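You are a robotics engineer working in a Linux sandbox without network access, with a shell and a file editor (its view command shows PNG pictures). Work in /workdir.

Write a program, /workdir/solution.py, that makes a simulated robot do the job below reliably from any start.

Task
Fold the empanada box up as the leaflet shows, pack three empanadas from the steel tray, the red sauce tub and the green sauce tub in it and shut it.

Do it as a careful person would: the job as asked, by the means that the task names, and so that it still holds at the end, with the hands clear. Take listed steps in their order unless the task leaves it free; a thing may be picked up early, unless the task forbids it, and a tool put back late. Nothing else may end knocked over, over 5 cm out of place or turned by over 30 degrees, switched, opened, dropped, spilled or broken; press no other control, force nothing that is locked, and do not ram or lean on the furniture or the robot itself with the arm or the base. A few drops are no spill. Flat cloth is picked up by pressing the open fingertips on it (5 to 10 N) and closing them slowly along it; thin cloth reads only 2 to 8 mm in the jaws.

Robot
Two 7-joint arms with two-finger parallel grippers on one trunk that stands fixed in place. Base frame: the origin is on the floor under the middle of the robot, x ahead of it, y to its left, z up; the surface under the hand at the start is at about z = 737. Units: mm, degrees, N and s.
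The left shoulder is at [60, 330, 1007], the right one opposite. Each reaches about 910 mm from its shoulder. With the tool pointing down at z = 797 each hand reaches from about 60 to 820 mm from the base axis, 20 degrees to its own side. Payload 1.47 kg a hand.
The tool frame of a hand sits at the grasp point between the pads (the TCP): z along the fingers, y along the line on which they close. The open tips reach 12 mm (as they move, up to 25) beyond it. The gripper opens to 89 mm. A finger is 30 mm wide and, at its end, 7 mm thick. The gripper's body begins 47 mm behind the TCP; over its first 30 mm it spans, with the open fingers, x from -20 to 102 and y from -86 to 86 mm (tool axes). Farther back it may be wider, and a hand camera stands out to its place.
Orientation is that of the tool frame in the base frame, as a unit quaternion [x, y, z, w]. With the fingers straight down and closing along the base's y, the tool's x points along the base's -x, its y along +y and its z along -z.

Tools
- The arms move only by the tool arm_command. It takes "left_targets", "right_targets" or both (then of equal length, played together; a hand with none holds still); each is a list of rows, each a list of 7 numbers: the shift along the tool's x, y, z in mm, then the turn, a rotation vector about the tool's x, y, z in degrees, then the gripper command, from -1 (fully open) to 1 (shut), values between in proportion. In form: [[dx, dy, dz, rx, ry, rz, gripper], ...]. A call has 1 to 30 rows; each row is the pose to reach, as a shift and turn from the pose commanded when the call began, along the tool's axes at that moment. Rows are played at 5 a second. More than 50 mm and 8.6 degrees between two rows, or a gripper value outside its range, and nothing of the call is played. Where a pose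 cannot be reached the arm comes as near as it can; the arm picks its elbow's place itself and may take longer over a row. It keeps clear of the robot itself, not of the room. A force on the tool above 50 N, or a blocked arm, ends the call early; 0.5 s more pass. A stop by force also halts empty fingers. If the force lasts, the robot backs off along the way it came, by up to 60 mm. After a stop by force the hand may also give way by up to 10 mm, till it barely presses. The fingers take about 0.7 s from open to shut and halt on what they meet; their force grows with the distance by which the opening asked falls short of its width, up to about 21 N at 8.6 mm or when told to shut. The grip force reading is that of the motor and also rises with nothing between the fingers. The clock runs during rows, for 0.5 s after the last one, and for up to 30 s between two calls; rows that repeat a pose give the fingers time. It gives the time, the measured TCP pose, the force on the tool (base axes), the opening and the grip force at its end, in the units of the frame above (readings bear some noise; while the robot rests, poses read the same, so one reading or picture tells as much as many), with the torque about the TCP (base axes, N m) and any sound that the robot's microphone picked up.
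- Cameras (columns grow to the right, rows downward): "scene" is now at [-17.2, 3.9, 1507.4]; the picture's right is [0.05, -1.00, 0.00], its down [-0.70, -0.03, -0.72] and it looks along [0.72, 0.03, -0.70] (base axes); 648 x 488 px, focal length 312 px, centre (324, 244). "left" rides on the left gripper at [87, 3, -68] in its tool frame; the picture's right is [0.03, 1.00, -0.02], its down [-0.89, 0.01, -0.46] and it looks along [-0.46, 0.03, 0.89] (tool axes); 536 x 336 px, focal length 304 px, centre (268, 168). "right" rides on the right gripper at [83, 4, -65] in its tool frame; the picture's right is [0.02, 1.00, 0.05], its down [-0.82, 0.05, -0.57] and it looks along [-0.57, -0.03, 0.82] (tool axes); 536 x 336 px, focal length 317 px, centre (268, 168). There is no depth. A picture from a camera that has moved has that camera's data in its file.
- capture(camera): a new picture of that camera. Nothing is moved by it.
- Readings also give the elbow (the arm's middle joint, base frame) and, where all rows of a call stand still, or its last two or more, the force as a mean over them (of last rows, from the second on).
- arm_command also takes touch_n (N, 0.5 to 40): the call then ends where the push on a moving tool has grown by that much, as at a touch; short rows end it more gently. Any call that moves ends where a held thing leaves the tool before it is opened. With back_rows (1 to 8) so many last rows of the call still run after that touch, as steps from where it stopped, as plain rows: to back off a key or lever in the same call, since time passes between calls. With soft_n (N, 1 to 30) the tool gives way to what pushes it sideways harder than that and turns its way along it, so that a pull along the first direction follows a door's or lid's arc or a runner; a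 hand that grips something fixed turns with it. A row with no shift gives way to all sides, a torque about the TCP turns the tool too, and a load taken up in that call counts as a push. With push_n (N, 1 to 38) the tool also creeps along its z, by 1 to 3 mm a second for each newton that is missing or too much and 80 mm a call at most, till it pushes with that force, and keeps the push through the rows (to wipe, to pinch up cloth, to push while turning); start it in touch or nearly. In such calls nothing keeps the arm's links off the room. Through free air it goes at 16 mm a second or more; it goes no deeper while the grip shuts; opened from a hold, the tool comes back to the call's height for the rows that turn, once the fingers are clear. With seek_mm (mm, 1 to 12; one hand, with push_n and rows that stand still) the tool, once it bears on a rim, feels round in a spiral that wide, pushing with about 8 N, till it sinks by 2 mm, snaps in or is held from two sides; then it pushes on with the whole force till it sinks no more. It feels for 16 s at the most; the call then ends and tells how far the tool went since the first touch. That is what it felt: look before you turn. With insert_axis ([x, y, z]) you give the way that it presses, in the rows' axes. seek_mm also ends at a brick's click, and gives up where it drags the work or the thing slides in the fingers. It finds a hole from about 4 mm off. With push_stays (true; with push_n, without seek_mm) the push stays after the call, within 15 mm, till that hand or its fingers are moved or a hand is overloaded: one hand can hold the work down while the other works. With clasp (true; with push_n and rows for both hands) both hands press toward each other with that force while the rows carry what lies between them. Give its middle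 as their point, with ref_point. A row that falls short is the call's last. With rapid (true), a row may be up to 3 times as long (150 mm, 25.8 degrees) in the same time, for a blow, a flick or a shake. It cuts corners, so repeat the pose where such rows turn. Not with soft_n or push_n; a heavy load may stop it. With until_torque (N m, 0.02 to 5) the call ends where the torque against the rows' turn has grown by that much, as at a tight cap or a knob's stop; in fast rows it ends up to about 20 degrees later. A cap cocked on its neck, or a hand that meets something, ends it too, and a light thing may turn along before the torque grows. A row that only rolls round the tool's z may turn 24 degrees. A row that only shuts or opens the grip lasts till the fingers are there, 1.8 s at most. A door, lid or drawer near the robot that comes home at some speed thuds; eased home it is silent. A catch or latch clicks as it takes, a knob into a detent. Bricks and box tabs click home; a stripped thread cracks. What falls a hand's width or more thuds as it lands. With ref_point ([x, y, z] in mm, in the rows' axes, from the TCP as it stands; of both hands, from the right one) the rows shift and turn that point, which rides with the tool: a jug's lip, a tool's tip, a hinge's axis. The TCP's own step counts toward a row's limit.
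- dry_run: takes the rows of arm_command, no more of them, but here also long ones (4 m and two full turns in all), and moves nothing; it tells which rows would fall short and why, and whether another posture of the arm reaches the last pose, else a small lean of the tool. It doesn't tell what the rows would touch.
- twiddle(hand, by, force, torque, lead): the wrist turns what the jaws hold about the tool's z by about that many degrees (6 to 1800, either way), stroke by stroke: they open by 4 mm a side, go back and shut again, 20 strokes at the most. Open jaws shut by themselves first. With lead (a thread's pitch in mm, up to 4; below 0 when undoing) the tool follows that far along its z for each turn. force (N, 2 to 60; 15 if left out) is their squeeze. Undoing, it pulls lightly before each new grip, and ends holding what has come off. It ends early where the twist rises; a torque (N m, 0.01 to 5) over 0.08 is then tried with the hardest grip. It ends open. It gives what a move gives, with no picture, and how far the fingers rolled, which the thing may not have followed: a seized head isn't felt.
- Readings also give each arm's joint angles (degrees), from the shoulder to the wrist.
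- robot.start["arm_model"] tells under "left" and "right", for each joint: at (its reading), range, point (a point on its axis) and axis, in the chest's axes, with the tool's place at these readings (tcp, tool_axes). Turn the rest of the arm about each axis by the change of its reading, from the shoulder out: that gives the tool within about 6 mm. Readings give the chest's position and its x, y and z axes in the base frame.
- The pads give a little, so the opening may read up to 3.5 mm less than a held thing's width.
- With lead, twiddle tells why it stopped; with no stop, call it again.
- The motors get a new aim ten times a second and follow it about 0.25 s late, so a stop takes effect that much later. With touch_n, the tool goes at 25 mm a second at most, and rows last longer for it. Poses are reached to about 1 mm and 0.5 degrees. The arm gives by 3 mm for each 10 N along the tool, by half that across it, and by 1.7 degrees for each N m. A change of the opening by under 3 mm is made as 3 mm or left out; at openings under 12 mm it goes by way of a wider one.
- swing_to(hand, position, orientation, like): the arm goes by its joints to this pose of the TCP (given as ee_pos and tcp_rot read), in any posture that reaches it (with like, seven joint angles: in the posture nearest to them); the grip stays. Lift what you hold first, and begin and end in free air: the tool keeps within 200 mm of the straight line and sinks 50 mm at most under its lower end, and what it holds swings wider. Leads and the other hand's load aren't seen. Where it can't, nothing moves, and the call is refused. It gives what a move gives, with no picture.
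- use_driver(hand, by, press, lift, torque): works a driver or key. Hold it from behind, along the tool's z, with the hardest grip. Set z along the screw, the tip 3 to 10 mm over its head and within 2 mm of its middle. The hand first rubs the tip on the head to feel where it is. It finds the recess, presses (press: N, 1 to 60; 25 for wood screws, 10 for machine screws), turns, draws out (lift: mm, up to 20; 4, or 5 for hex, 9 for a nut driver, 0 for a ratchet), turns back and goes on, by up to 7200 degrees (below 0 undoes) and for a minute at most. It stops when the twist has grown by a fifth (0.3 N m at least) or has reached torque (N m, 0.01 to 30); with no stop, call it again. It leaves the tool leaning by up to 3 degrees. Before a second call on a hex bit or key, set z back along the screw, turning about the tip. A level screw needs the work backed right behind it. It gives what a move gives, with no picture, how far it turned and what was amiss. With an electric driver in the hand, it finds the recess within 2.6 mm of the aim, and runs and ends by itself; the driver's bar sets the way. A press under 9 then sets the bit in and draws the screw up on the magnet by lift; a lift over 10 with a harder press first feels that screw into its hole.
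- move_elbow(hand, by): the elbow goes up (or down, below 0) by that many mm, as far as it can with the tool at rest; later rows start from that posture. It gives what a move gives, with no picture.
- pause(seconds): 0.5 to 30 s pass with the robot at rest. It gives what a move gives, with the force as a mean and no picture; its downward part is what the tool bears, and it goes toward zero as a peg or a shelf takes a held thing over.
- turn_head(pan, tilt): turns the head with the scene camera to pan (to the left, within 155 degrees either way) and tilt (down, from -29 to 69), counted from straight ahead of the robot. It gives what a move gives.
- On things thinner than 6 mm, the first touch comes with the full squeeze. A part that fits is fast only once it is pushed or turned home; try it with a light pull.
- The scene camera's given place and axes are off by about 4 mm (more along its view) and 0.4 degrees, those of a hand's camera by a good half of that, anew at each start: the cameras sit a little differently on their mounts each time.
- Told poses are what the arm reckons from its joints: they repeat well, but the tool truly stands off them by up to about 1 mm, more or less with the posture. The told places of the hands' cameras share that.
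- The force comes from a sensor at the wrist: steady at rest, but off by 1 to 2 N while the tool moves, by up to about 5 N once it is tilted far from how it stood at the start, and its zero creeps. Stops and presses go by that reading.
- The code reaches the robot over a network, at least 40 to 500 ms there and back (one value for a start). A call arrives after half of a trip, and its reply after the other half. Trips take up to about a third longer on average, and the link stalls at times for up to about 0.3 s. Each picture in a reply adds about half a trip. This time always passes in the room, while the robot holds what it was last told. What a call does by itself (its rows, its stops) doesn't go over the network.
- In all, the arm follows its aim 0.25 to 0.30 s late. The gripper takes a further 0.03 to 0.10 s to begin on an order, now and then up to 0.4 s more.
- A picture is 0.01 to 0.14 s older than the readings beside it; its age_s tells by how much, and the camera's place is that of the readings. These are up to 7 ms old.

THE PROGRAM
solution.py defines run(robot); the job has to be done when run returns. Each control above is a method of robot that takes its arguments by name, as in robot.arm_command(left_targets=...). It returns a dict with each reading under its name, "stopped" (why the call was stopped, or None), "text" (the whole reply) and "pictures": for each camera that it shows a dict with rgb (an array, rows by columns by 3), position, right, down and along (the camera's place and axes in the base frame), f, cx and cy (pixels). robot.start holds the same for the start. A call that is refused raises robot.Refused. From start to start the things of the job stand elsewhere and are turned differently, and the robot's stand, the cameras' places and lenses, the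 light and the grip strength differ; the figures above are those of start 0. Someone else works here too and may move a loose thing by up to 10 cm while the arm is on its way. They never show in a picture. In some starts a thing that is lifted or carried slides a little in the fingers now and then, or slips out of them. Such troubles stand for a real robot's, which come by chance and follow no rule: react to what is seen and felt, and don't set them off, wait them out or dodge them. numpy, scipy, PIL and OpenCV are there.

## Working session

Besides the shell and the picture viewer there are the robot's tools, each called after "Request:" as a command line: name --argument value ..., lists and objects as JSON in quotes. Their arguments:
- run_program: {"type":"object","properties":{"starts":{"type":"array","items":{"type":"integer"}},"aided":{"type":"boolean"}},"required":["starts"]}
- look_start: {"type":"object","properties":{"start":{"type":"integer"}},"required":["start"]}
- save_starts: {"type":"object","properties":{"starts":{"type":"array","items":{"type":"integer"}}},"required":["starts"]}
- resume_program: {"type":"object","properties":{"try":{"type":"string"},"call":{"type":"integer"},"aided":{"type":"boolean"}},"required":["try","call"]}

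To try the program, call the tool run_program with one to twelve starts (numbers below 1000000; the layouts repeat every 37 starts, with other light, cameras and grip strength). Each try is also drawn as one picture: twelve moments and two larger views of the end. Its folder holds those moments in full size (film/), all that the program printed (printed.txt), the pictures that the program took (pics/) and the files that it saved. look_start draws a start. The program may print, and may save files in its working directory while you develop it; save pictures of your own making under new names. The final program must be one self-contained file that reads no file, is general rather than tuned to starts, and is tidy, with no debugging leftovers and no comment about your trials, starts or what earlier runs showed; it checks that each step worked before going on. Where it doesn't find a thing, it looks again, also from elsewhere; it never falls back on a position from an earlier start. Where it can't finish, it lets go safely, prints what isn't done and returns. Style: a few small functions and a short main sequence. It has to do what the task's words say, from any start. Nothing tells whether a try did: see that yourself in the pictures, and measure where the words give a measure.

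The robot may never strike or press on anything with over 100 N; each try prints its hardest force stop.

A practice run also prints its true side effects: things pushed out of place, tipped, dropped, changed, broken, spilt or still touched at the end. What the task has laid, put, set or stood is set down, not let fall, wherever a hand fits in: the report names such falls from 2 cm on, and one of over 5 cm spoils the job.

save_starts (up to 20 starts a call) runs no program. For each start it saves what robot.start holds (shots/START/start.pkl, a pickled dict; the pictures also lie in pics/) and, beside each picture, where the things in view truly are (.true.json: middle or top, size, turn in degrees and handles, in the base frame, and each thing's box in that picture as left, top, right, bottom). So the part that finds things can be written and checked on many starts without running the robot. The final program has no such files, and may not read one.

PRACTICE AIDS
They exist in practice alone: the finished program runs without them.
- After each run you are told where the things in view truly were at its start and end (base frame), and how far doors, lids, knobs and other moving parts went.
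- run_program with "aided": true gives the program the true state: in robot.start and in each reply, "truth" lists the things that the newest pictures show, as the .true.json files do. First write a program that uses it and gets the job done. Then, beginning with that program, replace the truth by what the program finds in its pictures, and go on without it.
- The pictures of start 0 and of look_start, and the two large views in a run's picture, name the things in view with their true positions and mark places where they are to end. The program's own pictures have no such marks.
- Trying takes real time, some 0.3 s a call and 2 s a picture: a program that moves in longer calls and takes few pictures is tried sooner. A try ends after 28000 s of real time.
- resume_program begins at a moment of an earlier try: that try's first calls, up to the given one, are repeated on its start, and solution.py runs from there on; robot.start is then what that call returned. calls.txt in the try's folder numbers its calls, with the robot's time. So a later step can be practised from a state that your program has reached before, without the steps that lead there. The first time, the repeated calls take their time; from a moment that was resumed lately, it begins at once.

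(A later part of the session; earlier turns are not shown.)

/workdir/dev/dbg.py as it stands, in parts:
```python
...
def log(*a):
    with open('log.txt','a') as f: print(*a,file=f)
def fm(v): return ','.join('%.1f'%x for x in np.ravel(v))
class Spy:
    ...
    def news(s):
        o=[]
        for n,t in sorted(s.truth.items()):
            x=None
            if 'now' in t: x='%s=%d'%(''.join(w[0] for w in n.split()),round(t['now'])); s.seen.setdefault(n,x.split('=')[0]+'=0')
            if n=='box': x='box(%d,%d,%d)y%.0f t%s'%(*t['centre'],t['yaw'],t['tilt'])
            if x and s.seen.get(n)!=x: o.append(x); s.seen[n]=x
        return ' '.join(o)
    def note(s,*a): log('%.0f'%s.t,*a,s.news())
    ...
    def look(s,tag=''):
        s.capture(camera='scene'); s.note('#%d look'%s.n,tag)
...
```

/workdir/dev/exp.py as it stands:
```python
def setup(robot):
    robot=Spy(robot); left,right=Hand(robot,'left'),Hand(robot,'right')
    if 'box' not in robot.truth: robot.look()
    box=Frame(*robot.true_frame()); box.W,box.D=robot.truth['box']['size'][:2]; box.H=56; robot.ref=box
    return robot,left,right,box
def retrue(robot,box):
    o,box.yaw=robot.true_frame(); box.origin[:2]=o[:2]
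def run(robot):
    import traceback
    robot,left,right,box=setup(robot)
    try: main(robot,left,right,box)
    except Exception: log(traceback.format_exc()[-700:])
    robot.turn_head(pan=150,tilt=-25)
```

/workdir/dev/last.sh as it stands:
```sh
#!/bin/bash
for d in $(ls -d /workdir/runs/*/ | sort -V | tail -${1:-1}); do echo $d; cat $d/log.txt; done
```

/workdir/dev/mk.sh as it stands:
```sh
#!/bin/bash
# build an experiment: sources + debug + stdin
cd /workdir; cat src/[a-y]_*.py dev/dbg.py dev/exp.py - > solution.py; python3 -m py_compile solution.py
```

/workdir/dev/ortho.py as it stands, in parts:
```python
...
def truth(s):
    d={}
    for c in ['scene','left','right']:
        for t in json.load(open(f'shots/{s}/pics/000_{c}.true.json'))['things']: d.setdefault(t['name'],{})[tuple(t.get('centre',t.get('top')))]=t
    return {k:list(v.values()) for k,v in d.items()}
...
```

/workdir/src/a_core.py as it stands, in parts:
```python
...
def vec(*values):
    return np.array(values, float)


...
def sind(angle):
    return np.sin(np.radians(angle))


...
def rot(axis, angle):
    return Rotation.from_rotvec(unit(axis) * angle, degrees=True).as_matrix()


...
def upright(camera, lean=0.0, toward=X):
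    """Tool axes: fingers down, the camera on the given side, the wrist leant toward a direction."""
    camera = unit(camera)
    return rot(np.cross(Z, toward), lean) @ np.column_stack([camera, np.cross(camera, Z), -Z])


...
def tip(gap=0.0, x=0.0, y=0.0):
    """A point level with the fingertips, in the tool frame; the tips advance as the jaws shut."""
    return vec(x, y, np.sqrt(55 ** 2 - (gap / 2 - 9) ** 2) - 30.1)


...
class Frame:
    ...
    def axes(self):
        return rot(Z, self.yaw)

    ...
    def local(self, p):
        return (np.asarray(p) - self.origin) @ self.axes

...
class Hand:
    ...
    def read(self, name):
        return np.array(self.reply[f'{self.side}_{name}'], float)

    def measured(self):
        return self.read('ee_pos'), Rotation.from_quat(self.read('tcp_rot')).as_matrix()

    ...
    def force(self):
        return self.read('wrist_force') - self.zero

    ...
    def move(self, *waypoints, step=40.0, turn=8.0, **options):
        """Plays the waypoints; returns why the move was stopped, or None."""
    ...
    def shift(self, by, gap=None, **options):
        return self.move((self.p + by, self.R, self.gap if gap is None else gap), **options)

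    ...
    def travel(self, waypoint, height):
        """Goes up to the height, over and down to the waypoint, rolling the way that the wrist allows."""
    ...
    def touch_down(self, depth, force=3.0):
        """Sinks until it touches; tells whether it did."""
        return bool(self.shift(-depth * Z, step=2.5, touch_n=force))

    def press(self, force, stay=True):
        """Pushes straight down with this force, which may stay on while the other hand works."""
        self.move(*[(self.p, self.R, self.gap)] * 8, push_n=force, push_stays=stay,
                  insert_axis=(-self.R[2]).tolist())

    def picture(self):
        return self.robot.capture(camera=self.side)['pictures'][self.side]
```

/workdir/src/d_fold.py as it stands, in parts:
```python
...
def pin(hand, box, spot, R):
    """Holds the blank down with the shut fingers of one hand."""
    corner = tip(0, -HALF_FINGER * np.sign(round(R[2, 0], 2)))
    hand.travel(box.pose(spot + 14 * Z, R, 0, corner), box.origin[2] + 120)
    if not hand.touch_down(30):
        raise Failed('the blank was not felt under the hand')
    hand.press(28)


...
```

```bash
cd /workdir; dev/last.sh
```

```text
/workdir/runs/019_start4/
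20 pin -2.7,-2.6,29.8 box(497,171,746)y-10 t0
(0, 9, 0.6, 5) z745.3 in[-50.7,-0.3 F-11.4,-1.9,8.2] [-0.0 z-0.3 F-9.4,0.9,4.6] [-0.0 z2.7 F0.1,0.0,-0.2]
(0, 3, 1, 5) z744.9 in[-50.1,0.1 F-12.0,-1.9,8.8] [0.0 z-0.1 F-7.4,0.4,2.0] [1.0 z1.0 F-6.4,0.8,-0.1] [-0.0 z4.6 F0.2,0.0,-0.2]
(0, 3, 1, 9) z745.1 in[-48.0,-0.2 F-13.1,-0.4,10.3] [-0.0 z-0.4 F-12.0,1.5,6.0] [0.2 z0.2 F-8.2,0.4,0.1] [-0.0 z4.0 F0.2,-0.1,-0.1]
(0, 0, 1, 5) z744.9 in[-50.4,0.1 F-9.3,-1.4,5.1] [0.0 z0.0 F-7.5,0.5,1.2] [1.2 z1.1 F-6.8,-0.1,-0.4] [2.6 z2.9 F-7.3,-0.9,0.1] [0.8 z7.7 F0.3,-0.1,-0.1]
(0, 15, 0, 5) z745.2 in[-50.9,-0.3 F-11.2,0.2,9.2] [0.7 z-0.3 F-9.0,-0.3,3.1] [1.4 z0.6 F-7.4,-0.0,-0.5] [2.2 z1.3 F-7.5,-0.1,-0.5] [5.2 z4.4 F-6.2,0.4,-1.0] [7.9 z7.3 F-7.0,-0.2,-1.0]
(0, 3, 1, 3) z745.0 in[-50.4,-0.1 F-6.2,-0.5,6.0] [1.1 z0.0 F-5.0,-1.0,0.2] [2.6 z1.5 F-4.0,-1.4,-0.7] [3.9 z2.8 F-4.4,-0.9,-0.6] [0.8 z6.9 F0.5,-0.2,-0.1]
(12, 5, 1, 5) z745.1 in[-50.4,-0.2 F-11.8,-0.4,9.3] [0.3 z-0.1 F-8.0,-1.0,0.5] [0.7 z0.4 F-7.7,-0.2,0.5] [2.8 z3.0 F-7.1,0.1,0.4] [0.4 z7.7 F-0.1,0.2,-0.6]
(-12, 5, 1, 5) z745.1 in[-50.6,-0.1 F-12.1,-0.3,8.3] [0.1 z-0.0 F-9.1,1.8,2.2] [-0.0 z1.3 F-9.0,0.8,5.8] [-0.0 z4.8 F0.2,0.4,-0.3]
(180, 9, 0.6, 5) z744.9 in[-49.8,0.1 F-9.6,-1.1,8.1] [0.0 z0.2 F-8.3,0.7,3.2] [0.8 z0.7 F-6.4,0.6,0.1] [2.7 z2.8 F-6.4,0.8,-0.4] [0.2 z7.1 F0.5,0.0,0.0]
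(180, 3, 1, 5) z745.1 in[-50.6,-0.1 F-11.2,-2.7,8.4] [0.0 z-0.1 F-7.2,-1.8,0.6] [0.9 z0.7 F-6.8,0.7,0.4] [-0.0 z5.1 F-0.0,0.2,-0.1]
(180, 3, 1, 9) z745.0 in[-48.2,-0.1 F-14.2,0.1,10.9] [0.0 z-0.2 F-11.9,1.0,6.0] [0.0 z0.0 F-9.2,1.1,0.6] [-0.0 z5.4 F1.9,0.4,1.2] [-0.0 z6.2 F0.5,0.0,0.0]
```

```bash
cd /workdir && sed -i 's/    robot.turn_head(pan=150,tilt=-25)/    robot.turn_head(pan=150,tilt=-25); robot.r.capture(camera="scene")/' dev/exp.py
dev/mk.sh <<'E'
def main(robot,left,right,box):
    hand=left
    left.travel(box.pose(vec(-box.W/2-60,60,200),upright(X)),900)
    robot.look()
    t=robot.truth['left side']; box.H=2*np.linalg.norm(vec(*t['centre'])-t['pivot'])
    pin(right,box,vec(0,-box.D/2+15,0),upright(Y,40,-Y))
    F=right.force(); F[2]=0
    right.move(*[(right.p+F*0.8,right.R,0)]*6,push_n=30,push_stays=True,insert_axis=(-right.R[2]).tolist())
    robot.note('pin',fm(right.force()@box.axes))
    out=-X; axis=np.cross(out,Z); first=True
    for l0,rate,depth,rows in [(15,0,4,5),(15,0,4,1),(15,.7,4,5),(22,0,4,5),(22,0,7,5),(22,.7,4,5),(30,0,4,5),(9,0,4,5)]:
      s=''
      for k in range(3):
        retrue(robot,box); camera=X; crease=vec(-box.W/2,0,0)
        corner=tip(0,-15*np.sign(camera@out))
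        def pose(a,r,lift=0): return box.pose(crease+rot(axis,a)@out*r+lift*Z,upright(camera,l0+rate*a,-out),0,corner)
        def where(): return box.local(hand.measured()[0]+hand.measured()[1]@corner)-crease
        if k==0:
            hand.travel(pose(0,box.H+5,5),box.origin[2]+(120 if first else 30)); first=False
            hand.touch_down(12); box.origin[2]=(hand.p+hand.R@corner)[2]; s='z%.1f'%box.origin[2]
        else: hand.move(pose(0,box.H+5,-.5))
        hand.move(pose(0,box.H-depth,-.5),step=3)
        s+=' [F%.0f'%(hand.force()@box.axes)[0]
        hand.move(*[pose(a,box.H-depth) for a in np.linspace(0,16,rows+1)[1:]])
        s+=' a%.0f dz%.1f F%s]'%(robot.truth['left side']['now'],sind(robot.truth['left side']['now'])*box.H-where()[2],fm((hand.force()@box.axes)[::2]))
        hand.move(pose(0,box.H+6,10))
      robot.news(); log((l0,rate,depth,rows),s)
E
```

```text
(no output)
```

Request:
run_program --starts '[3,4,5]' --aided true

```text
start 3: the program ran to its end; ended at 178 s after 113 calls; force stops 0; side effects: eb box is still touched; picture: runs/020_start3/film.png
truly, at the start (base frame, mm): empanada box middle [612.0, 233.0, 735.0], turned -7.0 degrees; empanada middle [523.0, -111.0, 753.0], turned -6.0 degrees; empanada box inside top [612.0, 235.0, 736.0], turned -7.0 degrees; empanada middle [506.0, -247.0, 753.0], turned 175.0 degrees; empanada middle [529.0, -177.0, 753.0], turned -175.0 degrees; sauce tub middle [587.0, -59.0, 753.0], turned -43.0 degrees; sauce tub middle [502.0, -42.0, 753.0], turned 96.0 degrees; empanada box left side middle [469.0, 252.0, 735.0], turned to 0.0 degrees (shut 90.0, open 0.0); empanada box left front ear middle [453.0, 125.0, 735.0], turned to -0.0 degrees (shut 90.0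, open 0.0); steel tray middle [522.0, -155.0, 739.0], turned 172.0 degrees; empanada box left back ear middle [486.0, 376.0, 735.0], turned to 0.0 degrees (shut 90.0, open 0.0); empanada box front wall middle [596.0, 108.0, 735.0], turned to -0.0 degrees (shut 90.0, open 0.0); empanada box wall top middle [592.0, 77.0, 735.0], turned to -0.0 degrees (shut 90.0, open 0.0); empanada box inner wall middle [588.0, 47.0, 735.0], turned to -0.0 degrees (shut 90.0, open 0.0); empanada box back wall middle [628.0, 359.0, 735.0], turned to -0.0 degrees (shut 90.0, open 0.0); empanada box left lid wing middle [511.0, 503.0, 735.0], turned to 0.0 degrees (shut 90.0, open 0.0)
truly, at the end (base frame, mm): empanada box middle [614.0, 235.0, 735.0], turned -8.0 degrees; empanada middle [523.0, -111.0, 753.0], turned -6.0 degrees; empanada box inside top [615.0, 236.0, 736.0], turned -8.0 degrees; empanada middle [529.0, -177.0, 753.0], turned -175.0 degrees; sauce tub middle [587.0, -59.0, 753.0], turned -43.0 degrees; sauce tub middle [502.0, -42.0, 753.0], turned 96.0 degrees; empanada box front wall middle [598.0, 109.0, 735.0], turned to 0.0 degrees (shut 90.0, open 0.0); empanada box left side middle [472.0, 253.0, 735.0], turned to 0.0 degrees (shut 90.0, open 0.0); empanada box wall top middle [594.0, 78.0, 735.0], turned to -0.0 degrees (shut 90.0, open 0.0); empanada box inner wall middle [590.0, 49.0, 735.0], turned to -0.0 degrees (shut 90.0, open 0.0); empanada box left back ear middle [489.0, 378.0, 735.0], turned to 0.0 degrees (shut 90.0, open 0.0); empanada box left front ear middle [456.0, 126.0, 735.0], turned to 0.0 degrees (shut 90.0, open 0.0); empanada box right front ear middle [740.0, 89.0, 735.0], turned to 0.0 degrees (shut 90.0, open 0.0); empanada box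 right side middle [757.0, 216.0, 735.0], turned to 0.0 degrees (shut 90.0, open 0.0); empanada box back wall middle [631.0, 360.0, 735.0], turned to -0.0 degrees (shut 90.0, open 0.0); empanada box right back ear middle [773.0, 340.0, 735.0], turned to -0.0 degrees (shut 90.0, open 0.0)
truly, parts that move: empanada box left side turns from 90 (shut) to 0 (open) degrees: 0 at the start, 0 to 12.5 on the way, 0 at the end; empanada box left front ear turns from 90 (shut) to 0 (open) degrees: -0 at the start, -0 to -0 on the way, 0 at the end; empanada box left back ear turns from 90 (shut) to 0 (open) degrees: 0 at the start, 0 to 0 on the way, 0 at the end; empanada box front wall turns from 90 (shut) to 0 (open) degrees: -0 at the start, -0 to -0 on the way, 0 at the end; empanada box wall top turns from 90 (shut) to 0 (open) degrees: -0 at the start, -0 to -0 on the way, -0 at the end; empanada box inner wall turns from 90 (shut) to 0 (open) degrees: -0 at the start, -0 to -0 on the way, -0 at the end; empanada box back wall turns from 90 (shut) to 0 (open) degrees: -0 at the start, -0 to -0 on the way, -0 at the end; empanada box left lid wing turns from 90 (shut) to 0 (open) degrees: 0 at the start, 0 to 0 on the way, 0 at the end

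start 4: the program ran to its end; ended at 196 s after 113 calls; force stops 0; side effects: eb box is still touched; picture: runs/020_start4/film.png
truly, at the start (base frame, mm): empanada box middle [496.0, 170.0, 746.0], turned -10.0 degrees; empanada middle [517.0, -135.0, 763.0], turned -102.0 degrees; empanada box inside top [496.0, 172.0, 747.0], turned -10.0 degrees; empanada middle [393.0, -104.0, 763.0], turned -98.0 degrees; empanada middle [455.0, -118.0, 763.0], turned 75.0 degrees; sauce tub middle [589.0, -95.0, 765.0], turned 5.0 degrees; sauce tub middle [559.0, -194.0, 765.0], turned -63.0 degrees; empanada box left side middle [373.0, 192.0, 746.0], turned to 0.0 degrees (shut 90.0, open 0.0); empanada box front wall middle [475.0, 45.0, 746.0], turned to -0.0 degrees (shut 90.0, open 0.0); empanada box left front ear middle [352.0, 66.0, 746.0], turned to -0.0 degrees (shut 90.0, open 0.0); empanada box wall top middle [470.0, 18.0, 746.0], turned to -0.0 degrees (shut 90.0, open 0.0); steel tray middle [483.0, -124.0, 750.0], turned 79.0 degrees; empanada box inner wall middle [465.0, -9.0, 746.0], turned to -0.0 degrees (shut 90.0, open 0.0); empanada box back wall middle [518.0, 296.0, 746.0], turned to -0.0 degrees (shut 90.0, open 0.0); empanada box left back ear middle [395.0, 316.0, 746.0], turned to 0.0 degrees (shut 90.0, open 0.0); empanada box right side middle [620.0, 149.0, 746.0], turned to 0.0 degrees (shut 90.0, open 0.0)
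truly, at the end (base frame, mm): empanada box middle [498.0, 170.0, 746.0], turned -10.0 degrees; empanada middle [517.0, -135.0, 763.0], turned -102.0 degrees; empanada box inside top [499.0, 172.0, 747.0], turned -10.0 degrees; empanada middle [393.0, -104.0, 763.0], turned -98.0 degrees; empanada middle [455.0, -118.0, 763.0], turned 75.0 degrees; sauce tub middle [589.0, -95.0, 765.0], turned 5.0 degrees; sauce tub middle [559.0, -194.0, 765.0], turned -63.0 degrees; empanada box front wall middle [476.0, 45.0, 746.0], turned to 0.0 degrees (shut 90.0, open 0.0); empanada box left side middle [375.0, 192.0, 746.0], turned to 0.5 degrees (shut 90.0, open 0.0); empanada box wall top middle [471.0, 18.0, 746.0], turned to -0.0 degrees (shut 90.0, open 0.0); empanada box inner wall middle [466.0, -9.0, 746.0], turned to -0.0 degrees (shut 90.0, open 0.0); empanada box left front ear middle [353.0, 67.0, 746.0], turned to 0.0 degrees (shut 90.0, open 0.0); empanada box right front ear middle [599.0, 23.0, 746.0], turned to 0.0 degrees (shut 90.0, open 0.0); empanada box left back ear middle [398.0, 317.0, 746.0], turned to 0.0 degrees (shut 90.0, open 0.0); empanada box right side middle [622.0, 148.0, 746.0], turned to 0.0 degrees (shut 90.0, open 0.0); steel tray middle [483.0, -124.0, 750.0], turned 79.0 degrees
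truly, parts that move: empanada box left side turns from 90 (shut) to 0 (open) degrees: 0 at the start, 0 to 12.4 on the way, 0.5 at the end; empanada box front wall turns from 90 (shut) to 0 (open) degrees: -0 at the start, -0 to -0 on the way, 0 at the end; empanada box left front ear turns from 90 (shut) to 0 (open) degrees: -0 at the start, -0 to -0 on the way, 0 at the end; empanada box wall top turns from 90 (shut) to 0 (open) degrees: -0 at the start, -0 to -0 on the way, -0 at the end; empanada box inner wall turns from 90 (shut) to 0 (open) degrees: -0 at the start, -0 to -0 on the way, -0 at the end; empanada box back wall turns from 90 (shut) to 0 (open) degrees: -0 at the start, -0 to -0 on the way, 0 at the end; empanada box left back ear turns from 90 (shut) to 0 (open) degrees: 0 at the start, 0 to 0 on the way, 0 at the end; empanada box right side turns from 90 (shut) to 0 (open) degrees: 0 at the start, 0 to 0 on the way, 0 at the end

start 5: the program ran to its end; ended at 158 s after 113 calls; force stops 0; side effects: eb box left side is still touched; picture: runs/020_start5/film.png
truly, at the start (base frame, mm): empanada box middle [426.0, 419.0, 734.0], turned -11.0 degrees; empanada middle [517.0, -15.0, 753.0], turned -134.0 degrees; empanada box inside top [426.0, 420.0, 735.0], turned -11.0 degrees; empanada middle [467.0, 32.0, 753.0], turned -128.0 degrees; empanada middle [568.0, -61.0, 753.0], turned -127.0 degrees; sauce tub middle [419.0, 91.0, 753.0], turned 116.0 degrees; sauce tub middle [383.0, 29.0, 753.0], turned -111.0 degrees; steel tray middle [494.0, 5.0, 739.0], turned -130.0 degrees; empanada box front wall middle [403.0, 308.0, 734.0], turned to -0.0 degrees (shut 90.0, open 0.0); empanada box back wall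 middle [448.0, 529.0, 734.0], turned to -0.0 degrees (shut 90.0, open 0.0); empanada box left side middle [288.0, 447.0, 734.0], turned to 0.0 degrees (shut 90.0, open 0.0); empanada box wall top middle [398.0, 282.0, 734.0], turned to -0.0 degrees (shut 90.0, open 0.0); empanada box right side middle [563.0, 391.0, 734.0], turned to 0.0 degrees (shut 90.0, open 0.0); empanada box inner wall middle [393.0, 256.0, 734.0], turned to -0.0 degrees (shut 90.0, open 0.0); empanada box left front ear middle [265.0, 332.0, 734.0], turned to -0.0 degrees (shut 90.0, open 0.0); empanada box left back ear middle [311.0, 556.0, 734.0], turned to 0.0 degrees (shut 90.0, open 0.0)
truly, at the end (base frame, mm): empanada box middle [538.0, 426.0, 734.0], turned -3.0 degrees; empanada middle [517.0, -15.0, 753.0], turned -134.0 degrees; empanada box inside top [538.0, 427.0, 735.0], turned -3.0 degrees; empanada middle [467.0, 32.0, 753.0], turned -128.0 degrees; sauce tub middle [419.0, 91.0, 753.0], turned 116.0 degrees; empanada box left front ear middle [393.0, 315.0, 734.0], turned to 0.0 degrees (shut 90.0, open 0.0); empanada box left side middle [398.0, 433.0, 734.0], turned to 0.8 degrees (shut 90.0, open 0.0); empanada box left back ear middle [404.0, 544.0, 734.0], turned to 0.0 degrees (shut 90.0, open 0.0); empanada box front wall middle [533.0, 313.0, 734.0], turned to 0.0 degrees (shut 90.0, open 0.0); empanada box wall top middle [531.0, 286.0, 734.0], turned to -0.0 degrees (shut 90.0, open 0.0); empanada box inner wall middle [530.0, 260.0, 734.0], turned to -0.0 degrees (shut 90.0, open 0.0); empanada box back wall middle [544.0, 538.0, 734.0], turned to -0.2 degrees (shut 90.0, open 0.0); empanada box left lid wing middle [418.0, 657.0, 734.0], turned to 0.0 degrees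 (shut 90.0, open 0.0); empanada box right front ear middle [672.0, 302.0, 734.0], turned to 0.0 degrees (shut 90.0, open 0.0); empanada box right side middle [678.0, 419.0, 734.0], turned to 0.1 degrees (shut 90.0, open 0.0); empanada box lid middle [549.0, 647.0, 734.0], turned to 0.1 degrees (shut 90.0, open 0.0)
truly, parts that move: empanada box front wall turns from 90 (shut) to 0 (open) degrees: -0 at the start, -0 to -0 on the way, 0 at the end; empanada box back wall turns from 90 (shut) to 0 (open) degrees: -0 at the start, -0.2 to -0 on the way, -0.2 at the end; empanada box left side turns from 90 (shut) to 0 (open) degrees: 0 at the start, 0 to 0.9 on the way, 0.8 at the end; empanada box wall top turns from 90 (shut) to 0 (open) degrees: -0 at the start, -0 to -0 on the way, -0 at the end; empanada box right side turns from 90 (shut) to 0 (open) degrees: 0 at the start, 0 to 0.1 on the way, 0.1 at the end; empanada box inner wall turns from 90 (shut) to 0 (open) degrees: -0 at the start, -0 to -0 on the way, -0 at the end; empanada box left front ear turns from 90 (shut) to 0 (open) degrees: -0 at the start, -0 to -0 on the way, 0 at the end; empanada box left back ear turns from 90 (shut) to 0 (open) degrees: 0 at the start, 0 to 0 on the way, 0 at the end
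```

```bash
cd /workdir; dev/last.sh 3
```

```text
/workdir/runs/020_start3/
7 #3 look  box(612,233,735)y-7 t0
19 pin 3.0,3.1,30.4 box(614,235,735)y-7 t0
(15, 0, 4, 5) z734.7 [F-8 a12 dz0.2 F-5.7,-0.9] [F-8 a0 dz-14.2 F0.3,-0.3] [F-7 a1 dz-13.6 F0.1,-0.1]
(15, 0, 4, 1) z734.7 [F-8 a12 dz0.7 F-6.1,-0.8] [F-7 a1 dz-13.3 F0.1,-0.2] [F-6 a1 dz-12.8 F0.3,-0.5]
(15, 0.7, 4, 5) z734.5 [F-7 a1 dz-14.0 F-0.3,-0.4] [F-6 a1 dz-13.5 F0.3,-0.2] [F-7 a1 dz-13.4 F-0.0,-0.4]
(22, 0, 4, 5) z734.5 [F-8 a1 dz-13.4 F-0.1,-0.1] [F-6 a1 dz-13.7 F-0.1,-0.2] [F-7 a1 dz-13.5 F0.0,-0.1]
(22, 0, 7, 5) z734.7 [F-12 a10 dz0.0 F-9.8,-0.3] [F-12 a11 dz0.2 F-9.8,-0.4] [F-12 a10 dz0.3 F-9.4,-0.1]
(22, 0.7, 4, 5) z734.6 [F-7 a-0 dz-14.3 F-0.2,-0.3] [F-7 a-0 dz-14.5 F0.2,-0.4] [F-8 a-0 dz-14.6 F0.0,-0.3]
(30, 0, 4, 5) z734.7 [F-7 a0 dz-14.3 F0.1,-0.5] [F-7 a0 dz-14.1 F0.1,-0.3] [F-7 a0 dz-14.4 F0.1,-0.3]
(9, 0, 4, 5) z734.7 [F-8 a0 dz-14.1 F0.1,-0.4] [F-8 a0 dz-13.5 F0.2,-0.3] [F-7 a0 dz-13.8 F0.3,0.0]
/workdir/runs/020_start4/
7 #3 look  box(496,170,746)y-10 t0
20 pin 0.1,3.0,30.5 box(497,172,746)y-10 t0
(15, 0, 4, 5) z745.0 [F-8 a1 dz-12.3 F0.2,-0.3] [F-7 a0 dz-12.9 F0.3,-0.3] [F-8 a1 dz-12.1 F0.3,-0.3]
(15, 0, 4, 1) z745.0 [F-7 a0 dz-11.9 F0.5,0.1] [F-7 a1 dz-11.6 F0.4,-0.2] [F-8 a12 dz0.1 F-5.3,-1.6]
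(15, 0.7, 4, 5) z745.1 [F-8 a-0 dz-12.9 F0.7,-0.6] [F-8 a0 dz-12.6 F0.3,-0.2] [F-8 a-0 dz-12.4 F0.5,-0.1]
(22, 0, 4, 5) z745.0 [F-8 a0 dz-13.1 F0.6,-0.2] [F-7 a-0 dz-12.8 F0.5,-0.3] [F-6 a-0 dz-13.0 F0.7,-0.2]
(22, 0, 7, 5) z745.0 [F-12 a-0 dz-12.1 F0.5,0.1] [F-12 a-0 dz-11.7 F0.6,-0.1] [F-12 a1 dz-11.1 F0.5,-0.3]
(22, 0.7, 4, 5) z745.1 [F-8 a-0 dz-12.6 F0.3,-0.7] [F-7 a-0 dz-13.2 F0.7,-0.4] [F-7 a-0 dz-13.2 F0.6,-0.3]
(30, 0, 4, 5) z745.0 [F-8 a0 dz-13.5 F0.7,-0.4] [F-8 a0 dz-12.9 F0.6,-0.5] [F-10 a-0 dz-12.9 F0.6,-0.4]
(9, 0, 4, 5) z745.0 [F-6 a1 dz-11.9 F0.1,-0.1] [F-7 a0 dz-12.1 F-0.0,0.0] [F-7 a0 dz-12.3 F0.0,-0.3]
/workdir/runs/020_start5/
7 #3 look  box(426,419,734)y-11 t0
18 #7 r 1.5,-74.2,29.6 F -0.5,-1.8,2.9 g0 stopped in row 6 (right hand): the arm was blocked; the commanded pose is now the measured one  box(428,424,734)y-11 t0
18 pin -0.5,-1.8,2.9 
(15, 0, 4, 5) z733.0 [F-3 a0 dz-12.3 F-0.0,0.1] [F-3 a0 dz-12.1 F-0.0,0.0] [F-3 a-0 dz-12.2 F0.0,0.1]
(15, 0, 4, 1) z733.0 [F-3 a0 dz-12.1 F-0.1,-0.1] [F-3 a0 dz-11.7 F-0.1,0.1] [F-3 a0 dz-12.0 F-0.0,0.0]
(15, 0.7, 4, 5) z733.0 [F-3 a0 dz-12.5 F0.1,0.0] [F-3 a0 dz-12.5 F-0.0,0.0] [F-3 a0 dz-12.4 F-0.2,-0.2]
(22, 0, 4, 5) z733.0 [F-2 a0 dz-12.3 F0.1,0.1] [F-3 a-0 dz-12.1 F0.1,0.0] [F-3 a0 dz-12.4 F0.1,0.1]
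(22, 0, 7, 5) z733.0 [F-0 a0 dz-11.5 F0.0,0.1] [F-2 a-0 dz-11.6 F0.3,-0.1] [F-1 a0 dz-11.9 F0.3,-0.2]
(22, 0.7, 4, 5) z732.9 [F-3 a0 dz-12.5 F0.1,0.2] [F-3 a0 dz-12.4 F0.3,0.1] [F-3 a0 dz-12.6 F0.5,0.0]
(30, 0, 4, 5) z732.9 [F-2 a-0 dz-12.9 F0.3,0.1] [F-4 a0 dz-13.0 F0.2,0.0] [F-3 a-0 dz-12.4 F0.6,0.1]
(9, 0, 4, 5) z732.9 [F-3 a0 dz-12.1 F-0.0,0.1] [F-4 a1 dz-11.5 F0.1,-0.1] [F-4 a1 dz-11.6 F0.2,0.2]
```

```bash
cd /workdir && dev/mk.sh <<'E'
def main(robot,left,right,box):
    hand=left
    t=robot.truth['left side']; box.H=50.5
    out=-X; axis=np.cross(out,Z); first=True
    for l0,yaw,side,depth,rows in [(14,0,0,8,2),(18,0,0,8,2),(10,0,0,8,2),(14,0,0,13,2),(18,0,0,13,2),(14,0,0,2.5,2),(14,4,0,6,2),(14,-4,0,6,2),(14,0,25,6,2),(14,0,-25,6,2),(14,0,0,6,16),(5,0,0,6,16)]:
      s=''
      for k in range(4):
        retrue(robot,box); camera=rot(Z,yaw)@X; crease=vec(-box.W/2,0 if side<=0 else 70,0)
        corner=tip(0,-15*np.sign(camera@out))
        def pose(a,r,lift=0): return box.pose(crease+rot(axis,a)@out*r+lift*Z,rot(axis,l0)@rot(X,side)@upright(camera),0,corner)
        def where(): return box.local(hand.measured()[0]+hand.measured()[1]@corner)-crease
        if k==0:
            hand.travel(pose(0,box.H+7,6),box.origin[2]+(120 if first else 40)); first=False
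            hand.touch_down(12); box.origin[2]=(hand.p+hand.R@corner)[2]; s='z%.1f'%box.origin[2]
        else: hand.move(pose(0,box.H+5,-.5))
        hand.move(pose(0,box.H-depth,-.5),step=3)
        s+=' [F%.0f'%(hand.force()@box.axes)[0]
        hand.move(*[pose(a,box.H-depth) for a in np.linspace(0,13+depth*.5,rows+1)[1:]])
        s+=' a%.1f N%.0f]'%(robot.truth['left side']['now'],(hand.force()@box.axes)[0])
        hand.move(pose(0,box.H+6,10))
      robot.news(); log((l0,yaw,side,depth,rows),s)
E
```

```text
(no output)
```

Request:
resume_program --try "020_start4" --call 7 --aided true

```text
start 4: the program ran to its end; ended at 367 s after 206 calls; force stops 0; side effects: eb box is still touched; picture: runs/021_start4/film.png
truly, at the start (base frame, mm): empanada box middle [496.0, 170.0, 746.0], turned -10.0 degrees; empanada middle [517.0, -135.0, 763.0], turned -102.0 degrees; empanada box inside top [496.0, 172.0, 747.0], turned -10.0 degrees; empanada middle [393.0, -104.0, 763.0], turned -98.0 degrees; empanada middle [455.0, -118.0, 763.0], turned 75.0 degrees; sauce tub middle [589.0, -95.0, 765.0], turned 5.0 degrees; sauce tub middle [559.0, -194.0, 765.0], turned -63.0 degrees; empanada box left side middle [373.0, 192.0, 746.0], turned to 0.0 degrees (shut 90.0, open 0.0); empanada box front wall middle [475.0, 45.0, 746.0], turned to -0.0 degrees (shut 90.0, open 0.0); empanada box left front ear middle [352.0, 66.0, 746.0], turned to -0.0 degrees (shut 90.0, open 0.0); empanada box wall top middle [470.0, 18.0, 746.0], turned to -0.0 degrees (shut 90.0, open 0.0); steel tray middle [483.0, -124.0, 750.0], turned 79.0 degrees; empanada box inner wall middle [465.0, -9.0, 746.0], turned to -0.0 degrees (shut 90.0, open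 0.0); empanada box back wall middle [518.0, 296.0, 746.0], turned to -0.0 degrees (shut 90.0, open 0.0); empanada box left back ear middle [395.0, 316.0, 746.0], turned to 0.0 degrees (shut 90.0, open 0.0); empanada box right side middle [620.0, 149.0, 746.0], turned to 0.0 degrees (shut 90.0, open 0.0)
truly, at the end (base frame, mm): empanada box middle [525.0, 161.0, 746.0], turned -21.0 degrees; empanada middle [512.0, -147.0, 763.0], turned -103.0 degrees; empanada box inside top [526.0, 162.0, 747.0], turned -21.0 degrees; empanada middle [389.0, -113.0, 763.0], turned -100.0 degrees; empanada middle [451.0, -128.0, 763.0], turned 73.0 degrees; sauce tub middle [585.0, -109.0, 765.0], turned 4.0 degrees; sauce tub middle [553.0, -206.0, 765.0], turned -65.0 degrees; empanada box front wall middle [479.0, 43.0, 746.0], turned to 0.1 degrees (shut 90.0, open 0.0); empanada box left side middle [409.0, 206.0, 746.0], turned to -0.0 degrees (shut 90.0, open 0.0); empanada box wall top middle [469.0, 17.0, 746.0], turned to 0.0 degrees (shut 90.0, open 0.0); empanada box inner wall middle [459.0, -8.0, 746.0], turned to 0.0 degrees (shut 90.0, open 0.0); empanada box left front ear middle [363.0, 88.0, 746.0], turned to 0.4 degrees (shut 90.0, open 0.0); empanada box right front ear middle [595.0, -3.0, 746.0], turned to 0.1 degrees (shut 90.0, open 0.0); empanada box left back ear middle [455.0, 324.0, 746.0], turned to 0.3 degrees (shut 90.0, open 0.0); empanada box right side middle [642.0, 116.0, 746.0], turned to 0.0 degrees (shut 90.0, open 0.0); steel tray middle [478.0, -135.0, 750.0], turned 77.0 degrees
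truly, parts that move: empanada box left side turns from 90 (shut) to 0 (open) degrees: 0 at the start, 0 to 11.2 on the way, -0 at the end; empanada box front wall turns from 90 (shut) to 0 (open) degrees: -0 at the start, -0 to 0.1 on the way, 0.1 at the end; empanada box left front ear turns from 90 (shut) to 0 (open) degrees: -0 at the start, -0 to 0.5 on the way, 0.4 at the end; empanada box wall top turns from 90 (shut) to 0 (open) degrees: -0 at the start, -0 to -0 on the way, 0 at the end; empanada box inner wall turns from 90 (shut) to 0 (open) degrees: -0 at the start, -0 to -0 on the way, 0 at the end; empanada box back wall turns from 90 (shut) to 0 (open) degrees: -0 at the start, -0 to -0 on the way, 0 at the end; empanada box left back ear turns from 90 (shut) to 0 (open) degrees: 0 at the start, 0 to 0.4 on the way, 0.3 at the end; empanada box right side turns from 90 (shut) to 0 (open) degrees: 0 at the start, 0 to 0.1 on the way, 0 at the end
```

```bash
cd /workdir; dev/last.sh
```

```text
/workdir/runs/021_start4/
(14, 0, 0, 8, 2) z745.1 [F-15 a-0.0 N0] [F-15 a-0.0 N0] [F-16 a-0.0 N0] [F-16 a-0.0 N0]
(18, 0, 0, 8, 2) z744.9 [F-16 a-0.0 N0] [F-16 a-0.0 N0] [F-14 a-0.0 N0] [F-14 a-0.0 N0]
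(10, 0, 0, 8, 2) z745.2 [F-15 a9.7 N-12] [F-16 a9.4 N-12] [F-14 a10.1 N-11] [F-15 a10.4 N-11]
(14, 0, 0, 13, 2) z745.0 [F-18 a0.9 N0] [F-23 a-0.0 N1] [F-23 a-0.0 N1] [F-23 a-0.0 N0]
(18, 0, 0, 13, 2) z744.9 [F-23 a-0.0 N1] [F-24 a-0.0 N1] [F-23 a-0.0 N0] [F-23 a-0.0 N1]
(14, 0, 0, 2.5, 2) z745.1 [F-5 a1.0 N0] [F-6 a1.1 N1] [F-5 a1.0 N0] [F-5 a0.8 N0]
(14, 4, 0, 6, 2) z745.0 [F-12 a11.1 N-10] [F-11 a0.0 N0] [F-10 a-0.0 N2] [F-12 a0.0 N0]
(14, -4, 0, 6, 2) z745.1 [F-10 a-0.0 N0] [F-10 a-0.0 N1] [F-10 a-0.0 N-0] [F-9 a-0.0 N-0]
(14, 0, 25, 6, 2) z747.0 [F-9 a9.7 N-6] [F-8 a10.1 N-6] [F-8 a9.8 N-6] [F-9 a9.8 N-5]
(14, 0, -25, 6, 2) z746.7 [F-13 a0.8 N-1] [F-12 a0.7 N-0] [F-12 a0.8 N-1] [F-12 a0.4 N-1]
(14, 0, 0, 6, 16) z745.0 [F-12 a11.2 N-9] [F-12 a10.8 N-8] [F-9 a10.8 N-8] [F-11 a11.1 N-8]
(5, 0, 0, 6, 16) z744.9 [F-10 a10.1 N-9] [F-11 a9.5 N-8] [F-10 a10.1 N-8] [F-10 a9.5 N-8]
```

```bash
cd /workdir && python3 - <<'E'
s=open('src/a_core.py').read()
a=s.index('    def press(self'); b=s.index('    def picture(self')
s=s[:a]+'''    def press(self, force, slide=0):
        """Pushes straight down with this force, which stays on while the other hand works."""
        way = [(self.p + slide * t, self.R, self.gap) for t in np.arange(1, 9) / 8]
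        self.move(*way, push_n=force, push_stays=True, insert_axis=(-self.R[2]).tolist())

'''+s[b:]
open('src/a_core.py','w').write(s)
s=open('src/d_fold.py').read()
s=s.replace('''    hand.press(28)
''','''    hand.press(30)
    for _ in range(4):
        drag = hand.force() * vec(1, 1, 0)
        if np.linalg.norm(drag) < 4 and hand.force()[2] > 22:
            break
        hand.press(30, 0.55 * drag)
''')
open('src/d_fold.py','w').write(s)
E
dev/mk.sh <<'E'
def main(robot,left,right,box):
    hand=left
    left.travel(box.pose(vec(-box.W/2-60,60,200),upright(X)),900)
    robot.look()
    t=robot.truth['left side']; box.H=2*np.linalg.norm(vec(*t['centre'])-t['pivot'])
    pin(right,box,vec(0,-box.D/2+15,0),upright(Y,40,-Y))
    robot.note('pin',fm(right.force()@box.axes))
    for name,out in (('left side',-X),('right side',X)):
      if name=='right side' and box.origin[1]>250: break
      axis=np.cross(out,Z); camera=X; crease=out*box.W/2+10*Y
      corner=tip(0,-15*np.sign(camera@out))
      def where(): return box.local(hand.measured()[0]+hand.measured()[1]@corner)-crease
      def thrust(a): return hand.force()@box.axes@rot(axis,a)@out
      for k,(l0,tops) in enumerate([(4,[15]),(4,[15]),(8,[15]),(8,[15]),(12,[15]),(12,[15]),(8,[15,25,35,45])]):
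        retrue(robot,box); s='%s %d'%(name,l0)
        def pose(a,r,lift=0): return box.pose(crease+rot(axis,a)@out*r+lift*Z,upright(camera,max(l0,a-5) if len(tops)>1 else l0,-out),0,corner)
        if k==0:
            hand.travel(pose(0,box.H+7,6),box.origin[2]+120); hand.picture()
            hand.touch_down(12); box.origin[2]=(hand.p+hand.R@corner)[2]
        else: hand.move(pose(0,box.H+5,-.5))
        r=box.H-6.5
        hand.move(pose(0,box.H,-.5),pose(0,r,-.5-(3 if out[0]>0 else 0)),step=3)
        s+=' F%s z%.1f'%(fm(hand.force()@box.axes),where()[2]); a0=0 if out[0]<0 else -3
        for top in tops:
            hand.move(*[pose(a,r) for a in np.arange(a0+1,top+1)]); a0=top; a=robot.truth[name]['now']
            s+=' [a%.1f dz%.1f N%.1f]'%(a,sind(a)*box.H-where()[2],thrust(a))
        hand.move(pose(0,box.H+6,10+top-15))
        robot.news(); log(s,robot.truth[name]['now'])
    left.shift(200*Z)
E
```

```text
(no output)
```

Request:
run_program --starts '[3,4,5,10]' --aided true

```text
start 3: the program ran to its end; ended at 96 s after 43 calls; force stops 0; side effects: eb box is still touched; picture: runs/022_start3/film.png
truly, at the start (base frame, mm): empanada box middle [612.0, 233.0, 735.0], turned -7.0 degrees; empanada middle [523.0, -111.0, 753.0], turned -6.0 degrees; empanada box inside top [612.0, 235.0, 736.0], turned -7.0 degrees; empanada middle [506.0, -247.0, 753.0], turned 175.0 degrees; empanada middle [529.0, -177.0, 753.0], turned -175.0 degrees; sauce tub middle [587.0, -59.0, 753.0], turned -43.0 degrees; sauce tub middle [502.0, -42.0, 753.0], turned 96.0 degrees; empanada box left side middle [469.0, 252.0, 735.0], turned to 0.0 degrees (shut 90.0, open 0.0); empanada box left front ear middle [453.0, 125.0, 735.0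], turned to -0.0 degrees (shut 90.0, open 0.0); steel tray middle [522.0, -155.0, 739.0], turned 172.0 degrees; empanada box left back ear middle [486.0, 376.0, 735.0], turned to 0.0 degrees (shut 90.0, open 0.0); empanada box front wall middle [596.0, 108.0, 735.0], turned to -0.0 degrees (shut 90.0, open 0.0); empanada box wall top middle [592.0, 77.0, 735.0], turned to -0.0 degrees (shut 90.0, open 0.0); empanada box inner wall middle [588.0, 47.0, 735.0], turned to -0.0 degrees (shut 90.0, open 0.0); empanada box back wall middle [628.0, 359.0, 735.0], turned to -0.0 degrees (shut 90.0, open 0.0); empanada box left lid wing middle [511.0, 503.0, 735.0], turned to 0.0 degrees (shut 90.0, open 0.0)
truly, at the end (base frame, mm): empanada box middle [618.0, 235.0, 735.0], turned -8.0 degrees; empanada box inside top [619.0, 237.0, 736.0], turned -8.0 degrees; empanada box front wall middle [600.0, 110.0, 735.0], turned to 0.0 degrees (shut 90.0, open 0.0); empanada box right side middle [761.0, 214.0, 735.0], turned to 0.0 degrees (shut 90.0, open 0.0); empanada box left front ear middle [458.0, 130.0, 735.0], turned to 0.0 degrees (shut 90.0, open 0.0); empanada box left side middle [476.0, 256.0, 735.0], turned to 0.1 degrees (shut 90.0, open 0.0); empanada box left back ear middle [495.0, 380.0, 735.0], turned to 0.0 degrees (shut 90.0, open 0.0)
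truly, parts that move: empanada box left side turns from 90 (shut) to 0 (open) degrees: 0 at the start, 0 to 10.1 on the way, 0.1 at the end; empanada box left front ear turns from 90 (shut) to 0 (open) degrees: -0 at the start, -0 to -0 on the way, 0 at the end; empanada box left back ear turns from 90 (shut) to 0 (open) degrees: 0 at the start, 0 to 0 on the way, 0 at the end; empanada box front wall turns from 90 (shut) to 0 (open) degrees: -0 at the start, -0 to -0 on the way, 0 at the end; empanada box wall top turns from 90 (shut) to 0 (open) degrees: -0 at the start, -0 to -0 on the way, -0 at the end; empanada box inner wall turns from 90 (shut) to 0 (open) degrees: -0 at the start, -0 to -0 on the way, -0 at the end; empanada box back wall turns from 90 (shut) to 0 (open) degrees: -0 at the start, -0 to -0 on the way, -0 at the end; empanada box left lid wing turns from 90 (shut) to 0 (open) degrees: 0 at the start, 0 to 0 on the way, 0 at the end

start 4: the program ran to its end; ended at 183 s after 76 calls; force stops 0; side effects: eb box is still touched; picture: runs/022_start4/film.png
truly, at the start (base frame, mm): empanada box middle [496.0, 170.0, 746.0], turned -10.0 degrees; empanada middle [517.0, -135.0, 763.0], turned -102.0 degrees; empanada box inside top [496.0, 172.0, 747.0], turned -10.0 degrees; empanada middle [393.0, -104.0, 763.0], turned -98.0 degrees; empanada middle [455.0, -118.0, 763.0], turned 75.0 degrees; sauce tub middle [589.0, -95.0, 765.0], turned 5.0 degrees; sauce tub middle [559.0, -194.0, 765.0], turned -63.0 degrees; empanada box left side middle [373.0, 192.0, 746.0], turned to 0.0 degrees (shut 90.0, open 0.0); empanada box front wall middle [475.0, 45.0, 746.0], turned to -0.0 degrees (shut 90.0, open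 0.0); empanada box left front ear middle [352.0, 66.0, 746.0], turned to -0.0 degrees (shut 90.0, open 0.0); empanada box wall top middle [470.0, 18.0, 746.0], turned to -0.0 degrees (shut 90.0, open 0.0); steel tray middle [483.0, -124.0, 750.0], turned 79.0 degrees; empanada box inner wall middle [465.0, -9.0, 746.0], turned to -0.0 degrees (shut 90.0, open 0.0); empanada box back wall middle [518.0, 296.0, 746.0], turned to -0.0 degrees (shut 90.0, open 0.0); empanada box left back ear middle [395.0, 316.0, 746.0], turned to 0.0 degrees (shut 90.0, open 0.0); empanada box right side middle [620.0, 149.0, 746.0], turned to 0.0 degrees (shut 90.0, open 0.0)
truly, at the end (base frame, mm): empanada box middle [497.0, 171.0, 746.0], turned -10.0 degrees; empanada box inside top [497.0, 172.0, 747.0], turned -10.0 degrees; empanada box front wall middle [475.0, 46.0, 746.0], turned to 0.0 degrees (shut 90.0, open 0.0); empanada box left front ear middle [352.0, 67.0, 746.0], turned to 0.0 degrees (shut 90.0, open 0.0); empanada box right front ear middle [598.0, 24.0, 746.0], turned to 0.0 degrees (shut 90.0, open 0.0); empanada box left side middle [373.0, 193.0, 746.0], turned to 0.0 degrees (shut 90.0, open 0.0); empanada box right side middle [620.0, 149.0, 746.0], turned to 0.0 degrees (shut 90.0, open 0.0); empanada box right back ear middle [641.0, 274.0, 746.0], turned to 0.0 degrees (shut 90.0, open 0.0)
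truly, parts that move: empanada box left side turns from 90 (shut) to 0 (open) degrees: 0 at the start, 0 to 9.6 on the way, 0 at the end; empanada box front wall turns from 90 (shut) to 0 (open) degrees: -0 at the start, -0 to -0 on the way, 0 at the end; empanada box left front ear turns from 90 (shut) to 0 (open) degrees: -0 at the start, -0 to -0 on the way, 0 at the end; empanada box wall top turns from 90 (shut) to 0 (open) degrees: -0 at the start, -0 to -0 on the way, -0 at the end; empanada box inner wall turns from 90 (shut) to 0 (open) degrees: -0 at the start, -0 to -0 on the way, -0 at the end; empanada box back wall turns from 90 (shut) to 0 (open) degrees: -0 at the start, -0 to -0 on the way, 0 at the end; empanada box left back ear turns from 90 (shut) to 0 (open) degrees: 0 at the start, 0 to 0 on the way, 0 at the end; empanada box right side turns from 90 (shut) to 0 (open) degrees: 0 at the start, 0 to 14.5 on the way, 0 at the end

start 5: the program ran to its end; ended at 88 s after 43 calls; force stops 0; side effects: eb box is still touched; picture: runs/022_start5/film.png
truly, at the start (base frame, mm): empanada box middle [426.0, 419.0, 734.0], turned -11.0 degrees; empanada middle [517.0, -15.0, 753.0], turned -134.0 degrees; empanada box inside top [426.0, 420.0, 735.0], turned -11.0 degrees; empanada middle [467.0, 32.0, 753.0], turned -128.0 degrees; empanada middle [568.0, -61.0, 753.0], turned -127.0 degrees; sauce tub middle [419.0, 91.0, 753.0], turned 116.0 degrees; sauce tub middle [383.0, 29.0, 753.0], turned -111.0 degrees; steel tray middle [494.0, 5.0, 739.0], turned -130.0 degrees; empanada box front wall middle [403.0, 308.0, 734.0], turned to -0.0 degrees (shut 90.0, open 0.0); empanada box back wall middle [448.0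, 529.0, 734.0], turned to -0.0 degrees (shut 90.0, open 0.0); empanada box left side middle [288.0, 447.0, 734.0], turned to 0.0 degrees (shut 90.0, open 0.0); empanada box wall top middle [398.0, 282.0, 734.0], turned to -0.0 degrees (shut 90.0, open 0.0); empanada box right side middle [563.0, 391.0, 734.0], turned to 0.0 degrees (shut 90.0, open 0.0); empanada box inner wall middle [393.0, 256.0, 734.0], turned to -0.0 degrees (shut 90.0, open 0.0); empanada box left front ear middle [265.0, 332.0, 734.0], turned to -0.0 degrees (shut 90.0, open 0.0); empanada box left back ear middle [311.0, 556.0, 734.0], turned to 0.0 degrees (shut 90.0, open 0.0)
truly, at the end (base frame, mm): empanada box middle [435.0, 420.0, 734.0], turned -13.0 degrees; empanada box inside top [436.0, 421.0, 735.0], turned -13.0 degrees; empanada box front wall middle [411.0, 309.0, 734.0], turned to 0.0 degrees (shut 90.0, open 0.0); empanada box right front ear middle [546.0, 275.0, 734.0], turned to 0.1 degrees (shut 90.0, open 0.0); empanada box left front ear middle [273.0, 336.0, 734.0], turned to 0.0 degrees (shut 90.0, open 0.0); empanada box right side middle [572.0, 389.0, 734.0], turned to 0.1 degrees (shut 90.0, open 0.0); empanada box left side middle [299.0, 450.0, 734.0], turned to 0.0 degrees (shut 90.0, open 0.0); empanada box left back ear middle [323.0, 559.0, 734.0], turned to 0.0 degrees (shut 90.0, open 0.0)
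truly, parts that move: empanada box front wall turns from 90 (shut) to 0 (open) degrees: -0 at the start, -0 to -0 on the way, 0 at the end; empanada box back wall turns from 90 (shut) to 0 (open) degrees: -0 at the start, -0 to -0 on the way, 0 at the end; empanada box left side turns from 90 (shut) to 0 (open) degrees: 0 at the start, 0 to 11.2 on the way, 0 at the end; empanada box wall top turns from 90 (shut) to 0 (open) degrees: -0 at the start, -0 to -0 on the way, -0 at the end; empanada box right side turns from 90 (shut) to 0 (open) degrees: 0 at the start, 0 to 0.1 on the way, 0.1 at the end; empanada box inner wall turns from 90 (shut) to 0 (open) degrees: -0 at the start, -0 to -0 on the way, -0 at the end; empanada box left front ear turns from 90 (shut) to 0 (open) degrees: -0 at the start, -0 to -0 on the way, 0 at the end; empanada box left back ear turns from 90 (shut) to 0 (open) degrees: 0 at the start, 0 to 0 on the way, 0 at the end

start 10: the program ran to its end; ended at 162 s after 76 calls; force stops 0; side effects: eb box is still touched; picture: runs/022_start10/film.png
truly, at the start (base frame, mm): empanada box middle [554.0, 119.0, 736.0], turned 35.0 degrees; empanada middle [544.0, -217.0, 755.0], turned 22.0 degrees; empanada box inside top [554.0, 120.0, 737.0], turned 35.0 degrees; empanada middle [570.0, -280.0, 754.0], turned 11.0 degrees; empanada middle [520.0, -154.0, 755.0], turned 3.0 degrees; sauce tub middle [601.0, -355.0, 755.0], turned 22.0 degrees; sauce tub middle [513.0, -369.0, 755.0], turned -97.0 degrees; empanada box left side middle [435.0, 36.0, 736.0], turned to 0.1 degrees (shut 90.0, open 0.0); steel tray middle [557.0, -247.0, 742.0], turned 8.0 degrees; empanada box left front ear middle [505.0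, -64.0, 736.0], turned to -0.0 degrees (shut 90.0, open 0.0); empanada box left back ear middle [367.0, 134.0, 736.0], turned to 0.0 degrees (shut 90.0, open 0.0); empanada box front wall middle [624.0, 19.0, 736.0], turned to -0.0 degrees (shut 90.0, open 0.0); empanada box back wall middle [485.0, 219.0, 736.0], turned to 0.0 degrees (shut 90.0, open 0.0); empanada box wall top middle [642.0, -6.0, 736.0], turned to -0.0 degrees (shut 90.0, open 0.0); empanada box inner wall middle [659.0, -32.0, 736.0], turned to 0.0 degrees (shut 90.0, open 0.0); empanada box left lid wing middle [303.0, 240.0, 735.0], turned to -0.0 degrees (shut 90.0, open 0.0)
truly, at the end (base frame, mm): empanada box middle [553.0, 119.0, 735.0], turned 35.0 degrees; empanada box inside top [552.0, 120.0, 736.0], turned 35.0 degrees; empanada box front wall middle [623.0, 20.0, 735.0], turned to 0.0 degrees (shut 90.0, open 0.0); empanada box right front ear middle [742.0, 103.0, 736.0], turned to 0.0 degrees (shut 90.0, open 0.0); empanada box left front ear middle [505.0, -65.0, 736.0], turned to 0.0 degrees (shut 90.0, open 0.0); empanada box right side middle [672.0, 203.0, 735.0], turned to 0.0 degrees (shut 90.0, open 0.0); empanada box left side middle [434.0, 34.0, 736.0], turned to 0.1 degrees (shut 90.0, open 0.0); empanada box right back ear middle [602.0, 300.0, 736.0], turned to 0.0 degrees (shut 90.0, open 0.0)
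truly, parts that move: empanada box left side turns from 90 (shut) to 0 (open) degrees: 0.1 at the start, 0 to 12.3 on the way, 0.1 at the end; empanada box left front ear turns from 90 (shut) to 0 (open) degrees: -0 at the start, -0 to -0 on the way, 0 at the end; empanada box left back ear turns from 90 (shut) to 0 (open) degrees: 0 at the start, 0 to 0 on the way, -0 at the end; empanada box front wall turns from 90 (shut) to 0 (open) degrees: -0 at the start, -0 to -0 on the way, 0 at the end; empanada box back wall turns from 90 (shut) to 0 (open) degrees: 0 at the start, 0 to 0 on the way, 0 at the end; empanada box wall top turns from 90 (shut) to 0 (open) degrees: -0 at the start, -0 to -0 on the way, -0 at the end; empanada box inner wall turns from 90 (shut) to 0 (open) degrees: 0 at the start, 0 to 0 on the way, 0 at the end; empanada box left lid wing turns from 90 (shut) to 0 (open) degrees: -0 at the start, -0 to -0 on the way, -0 at the end
```

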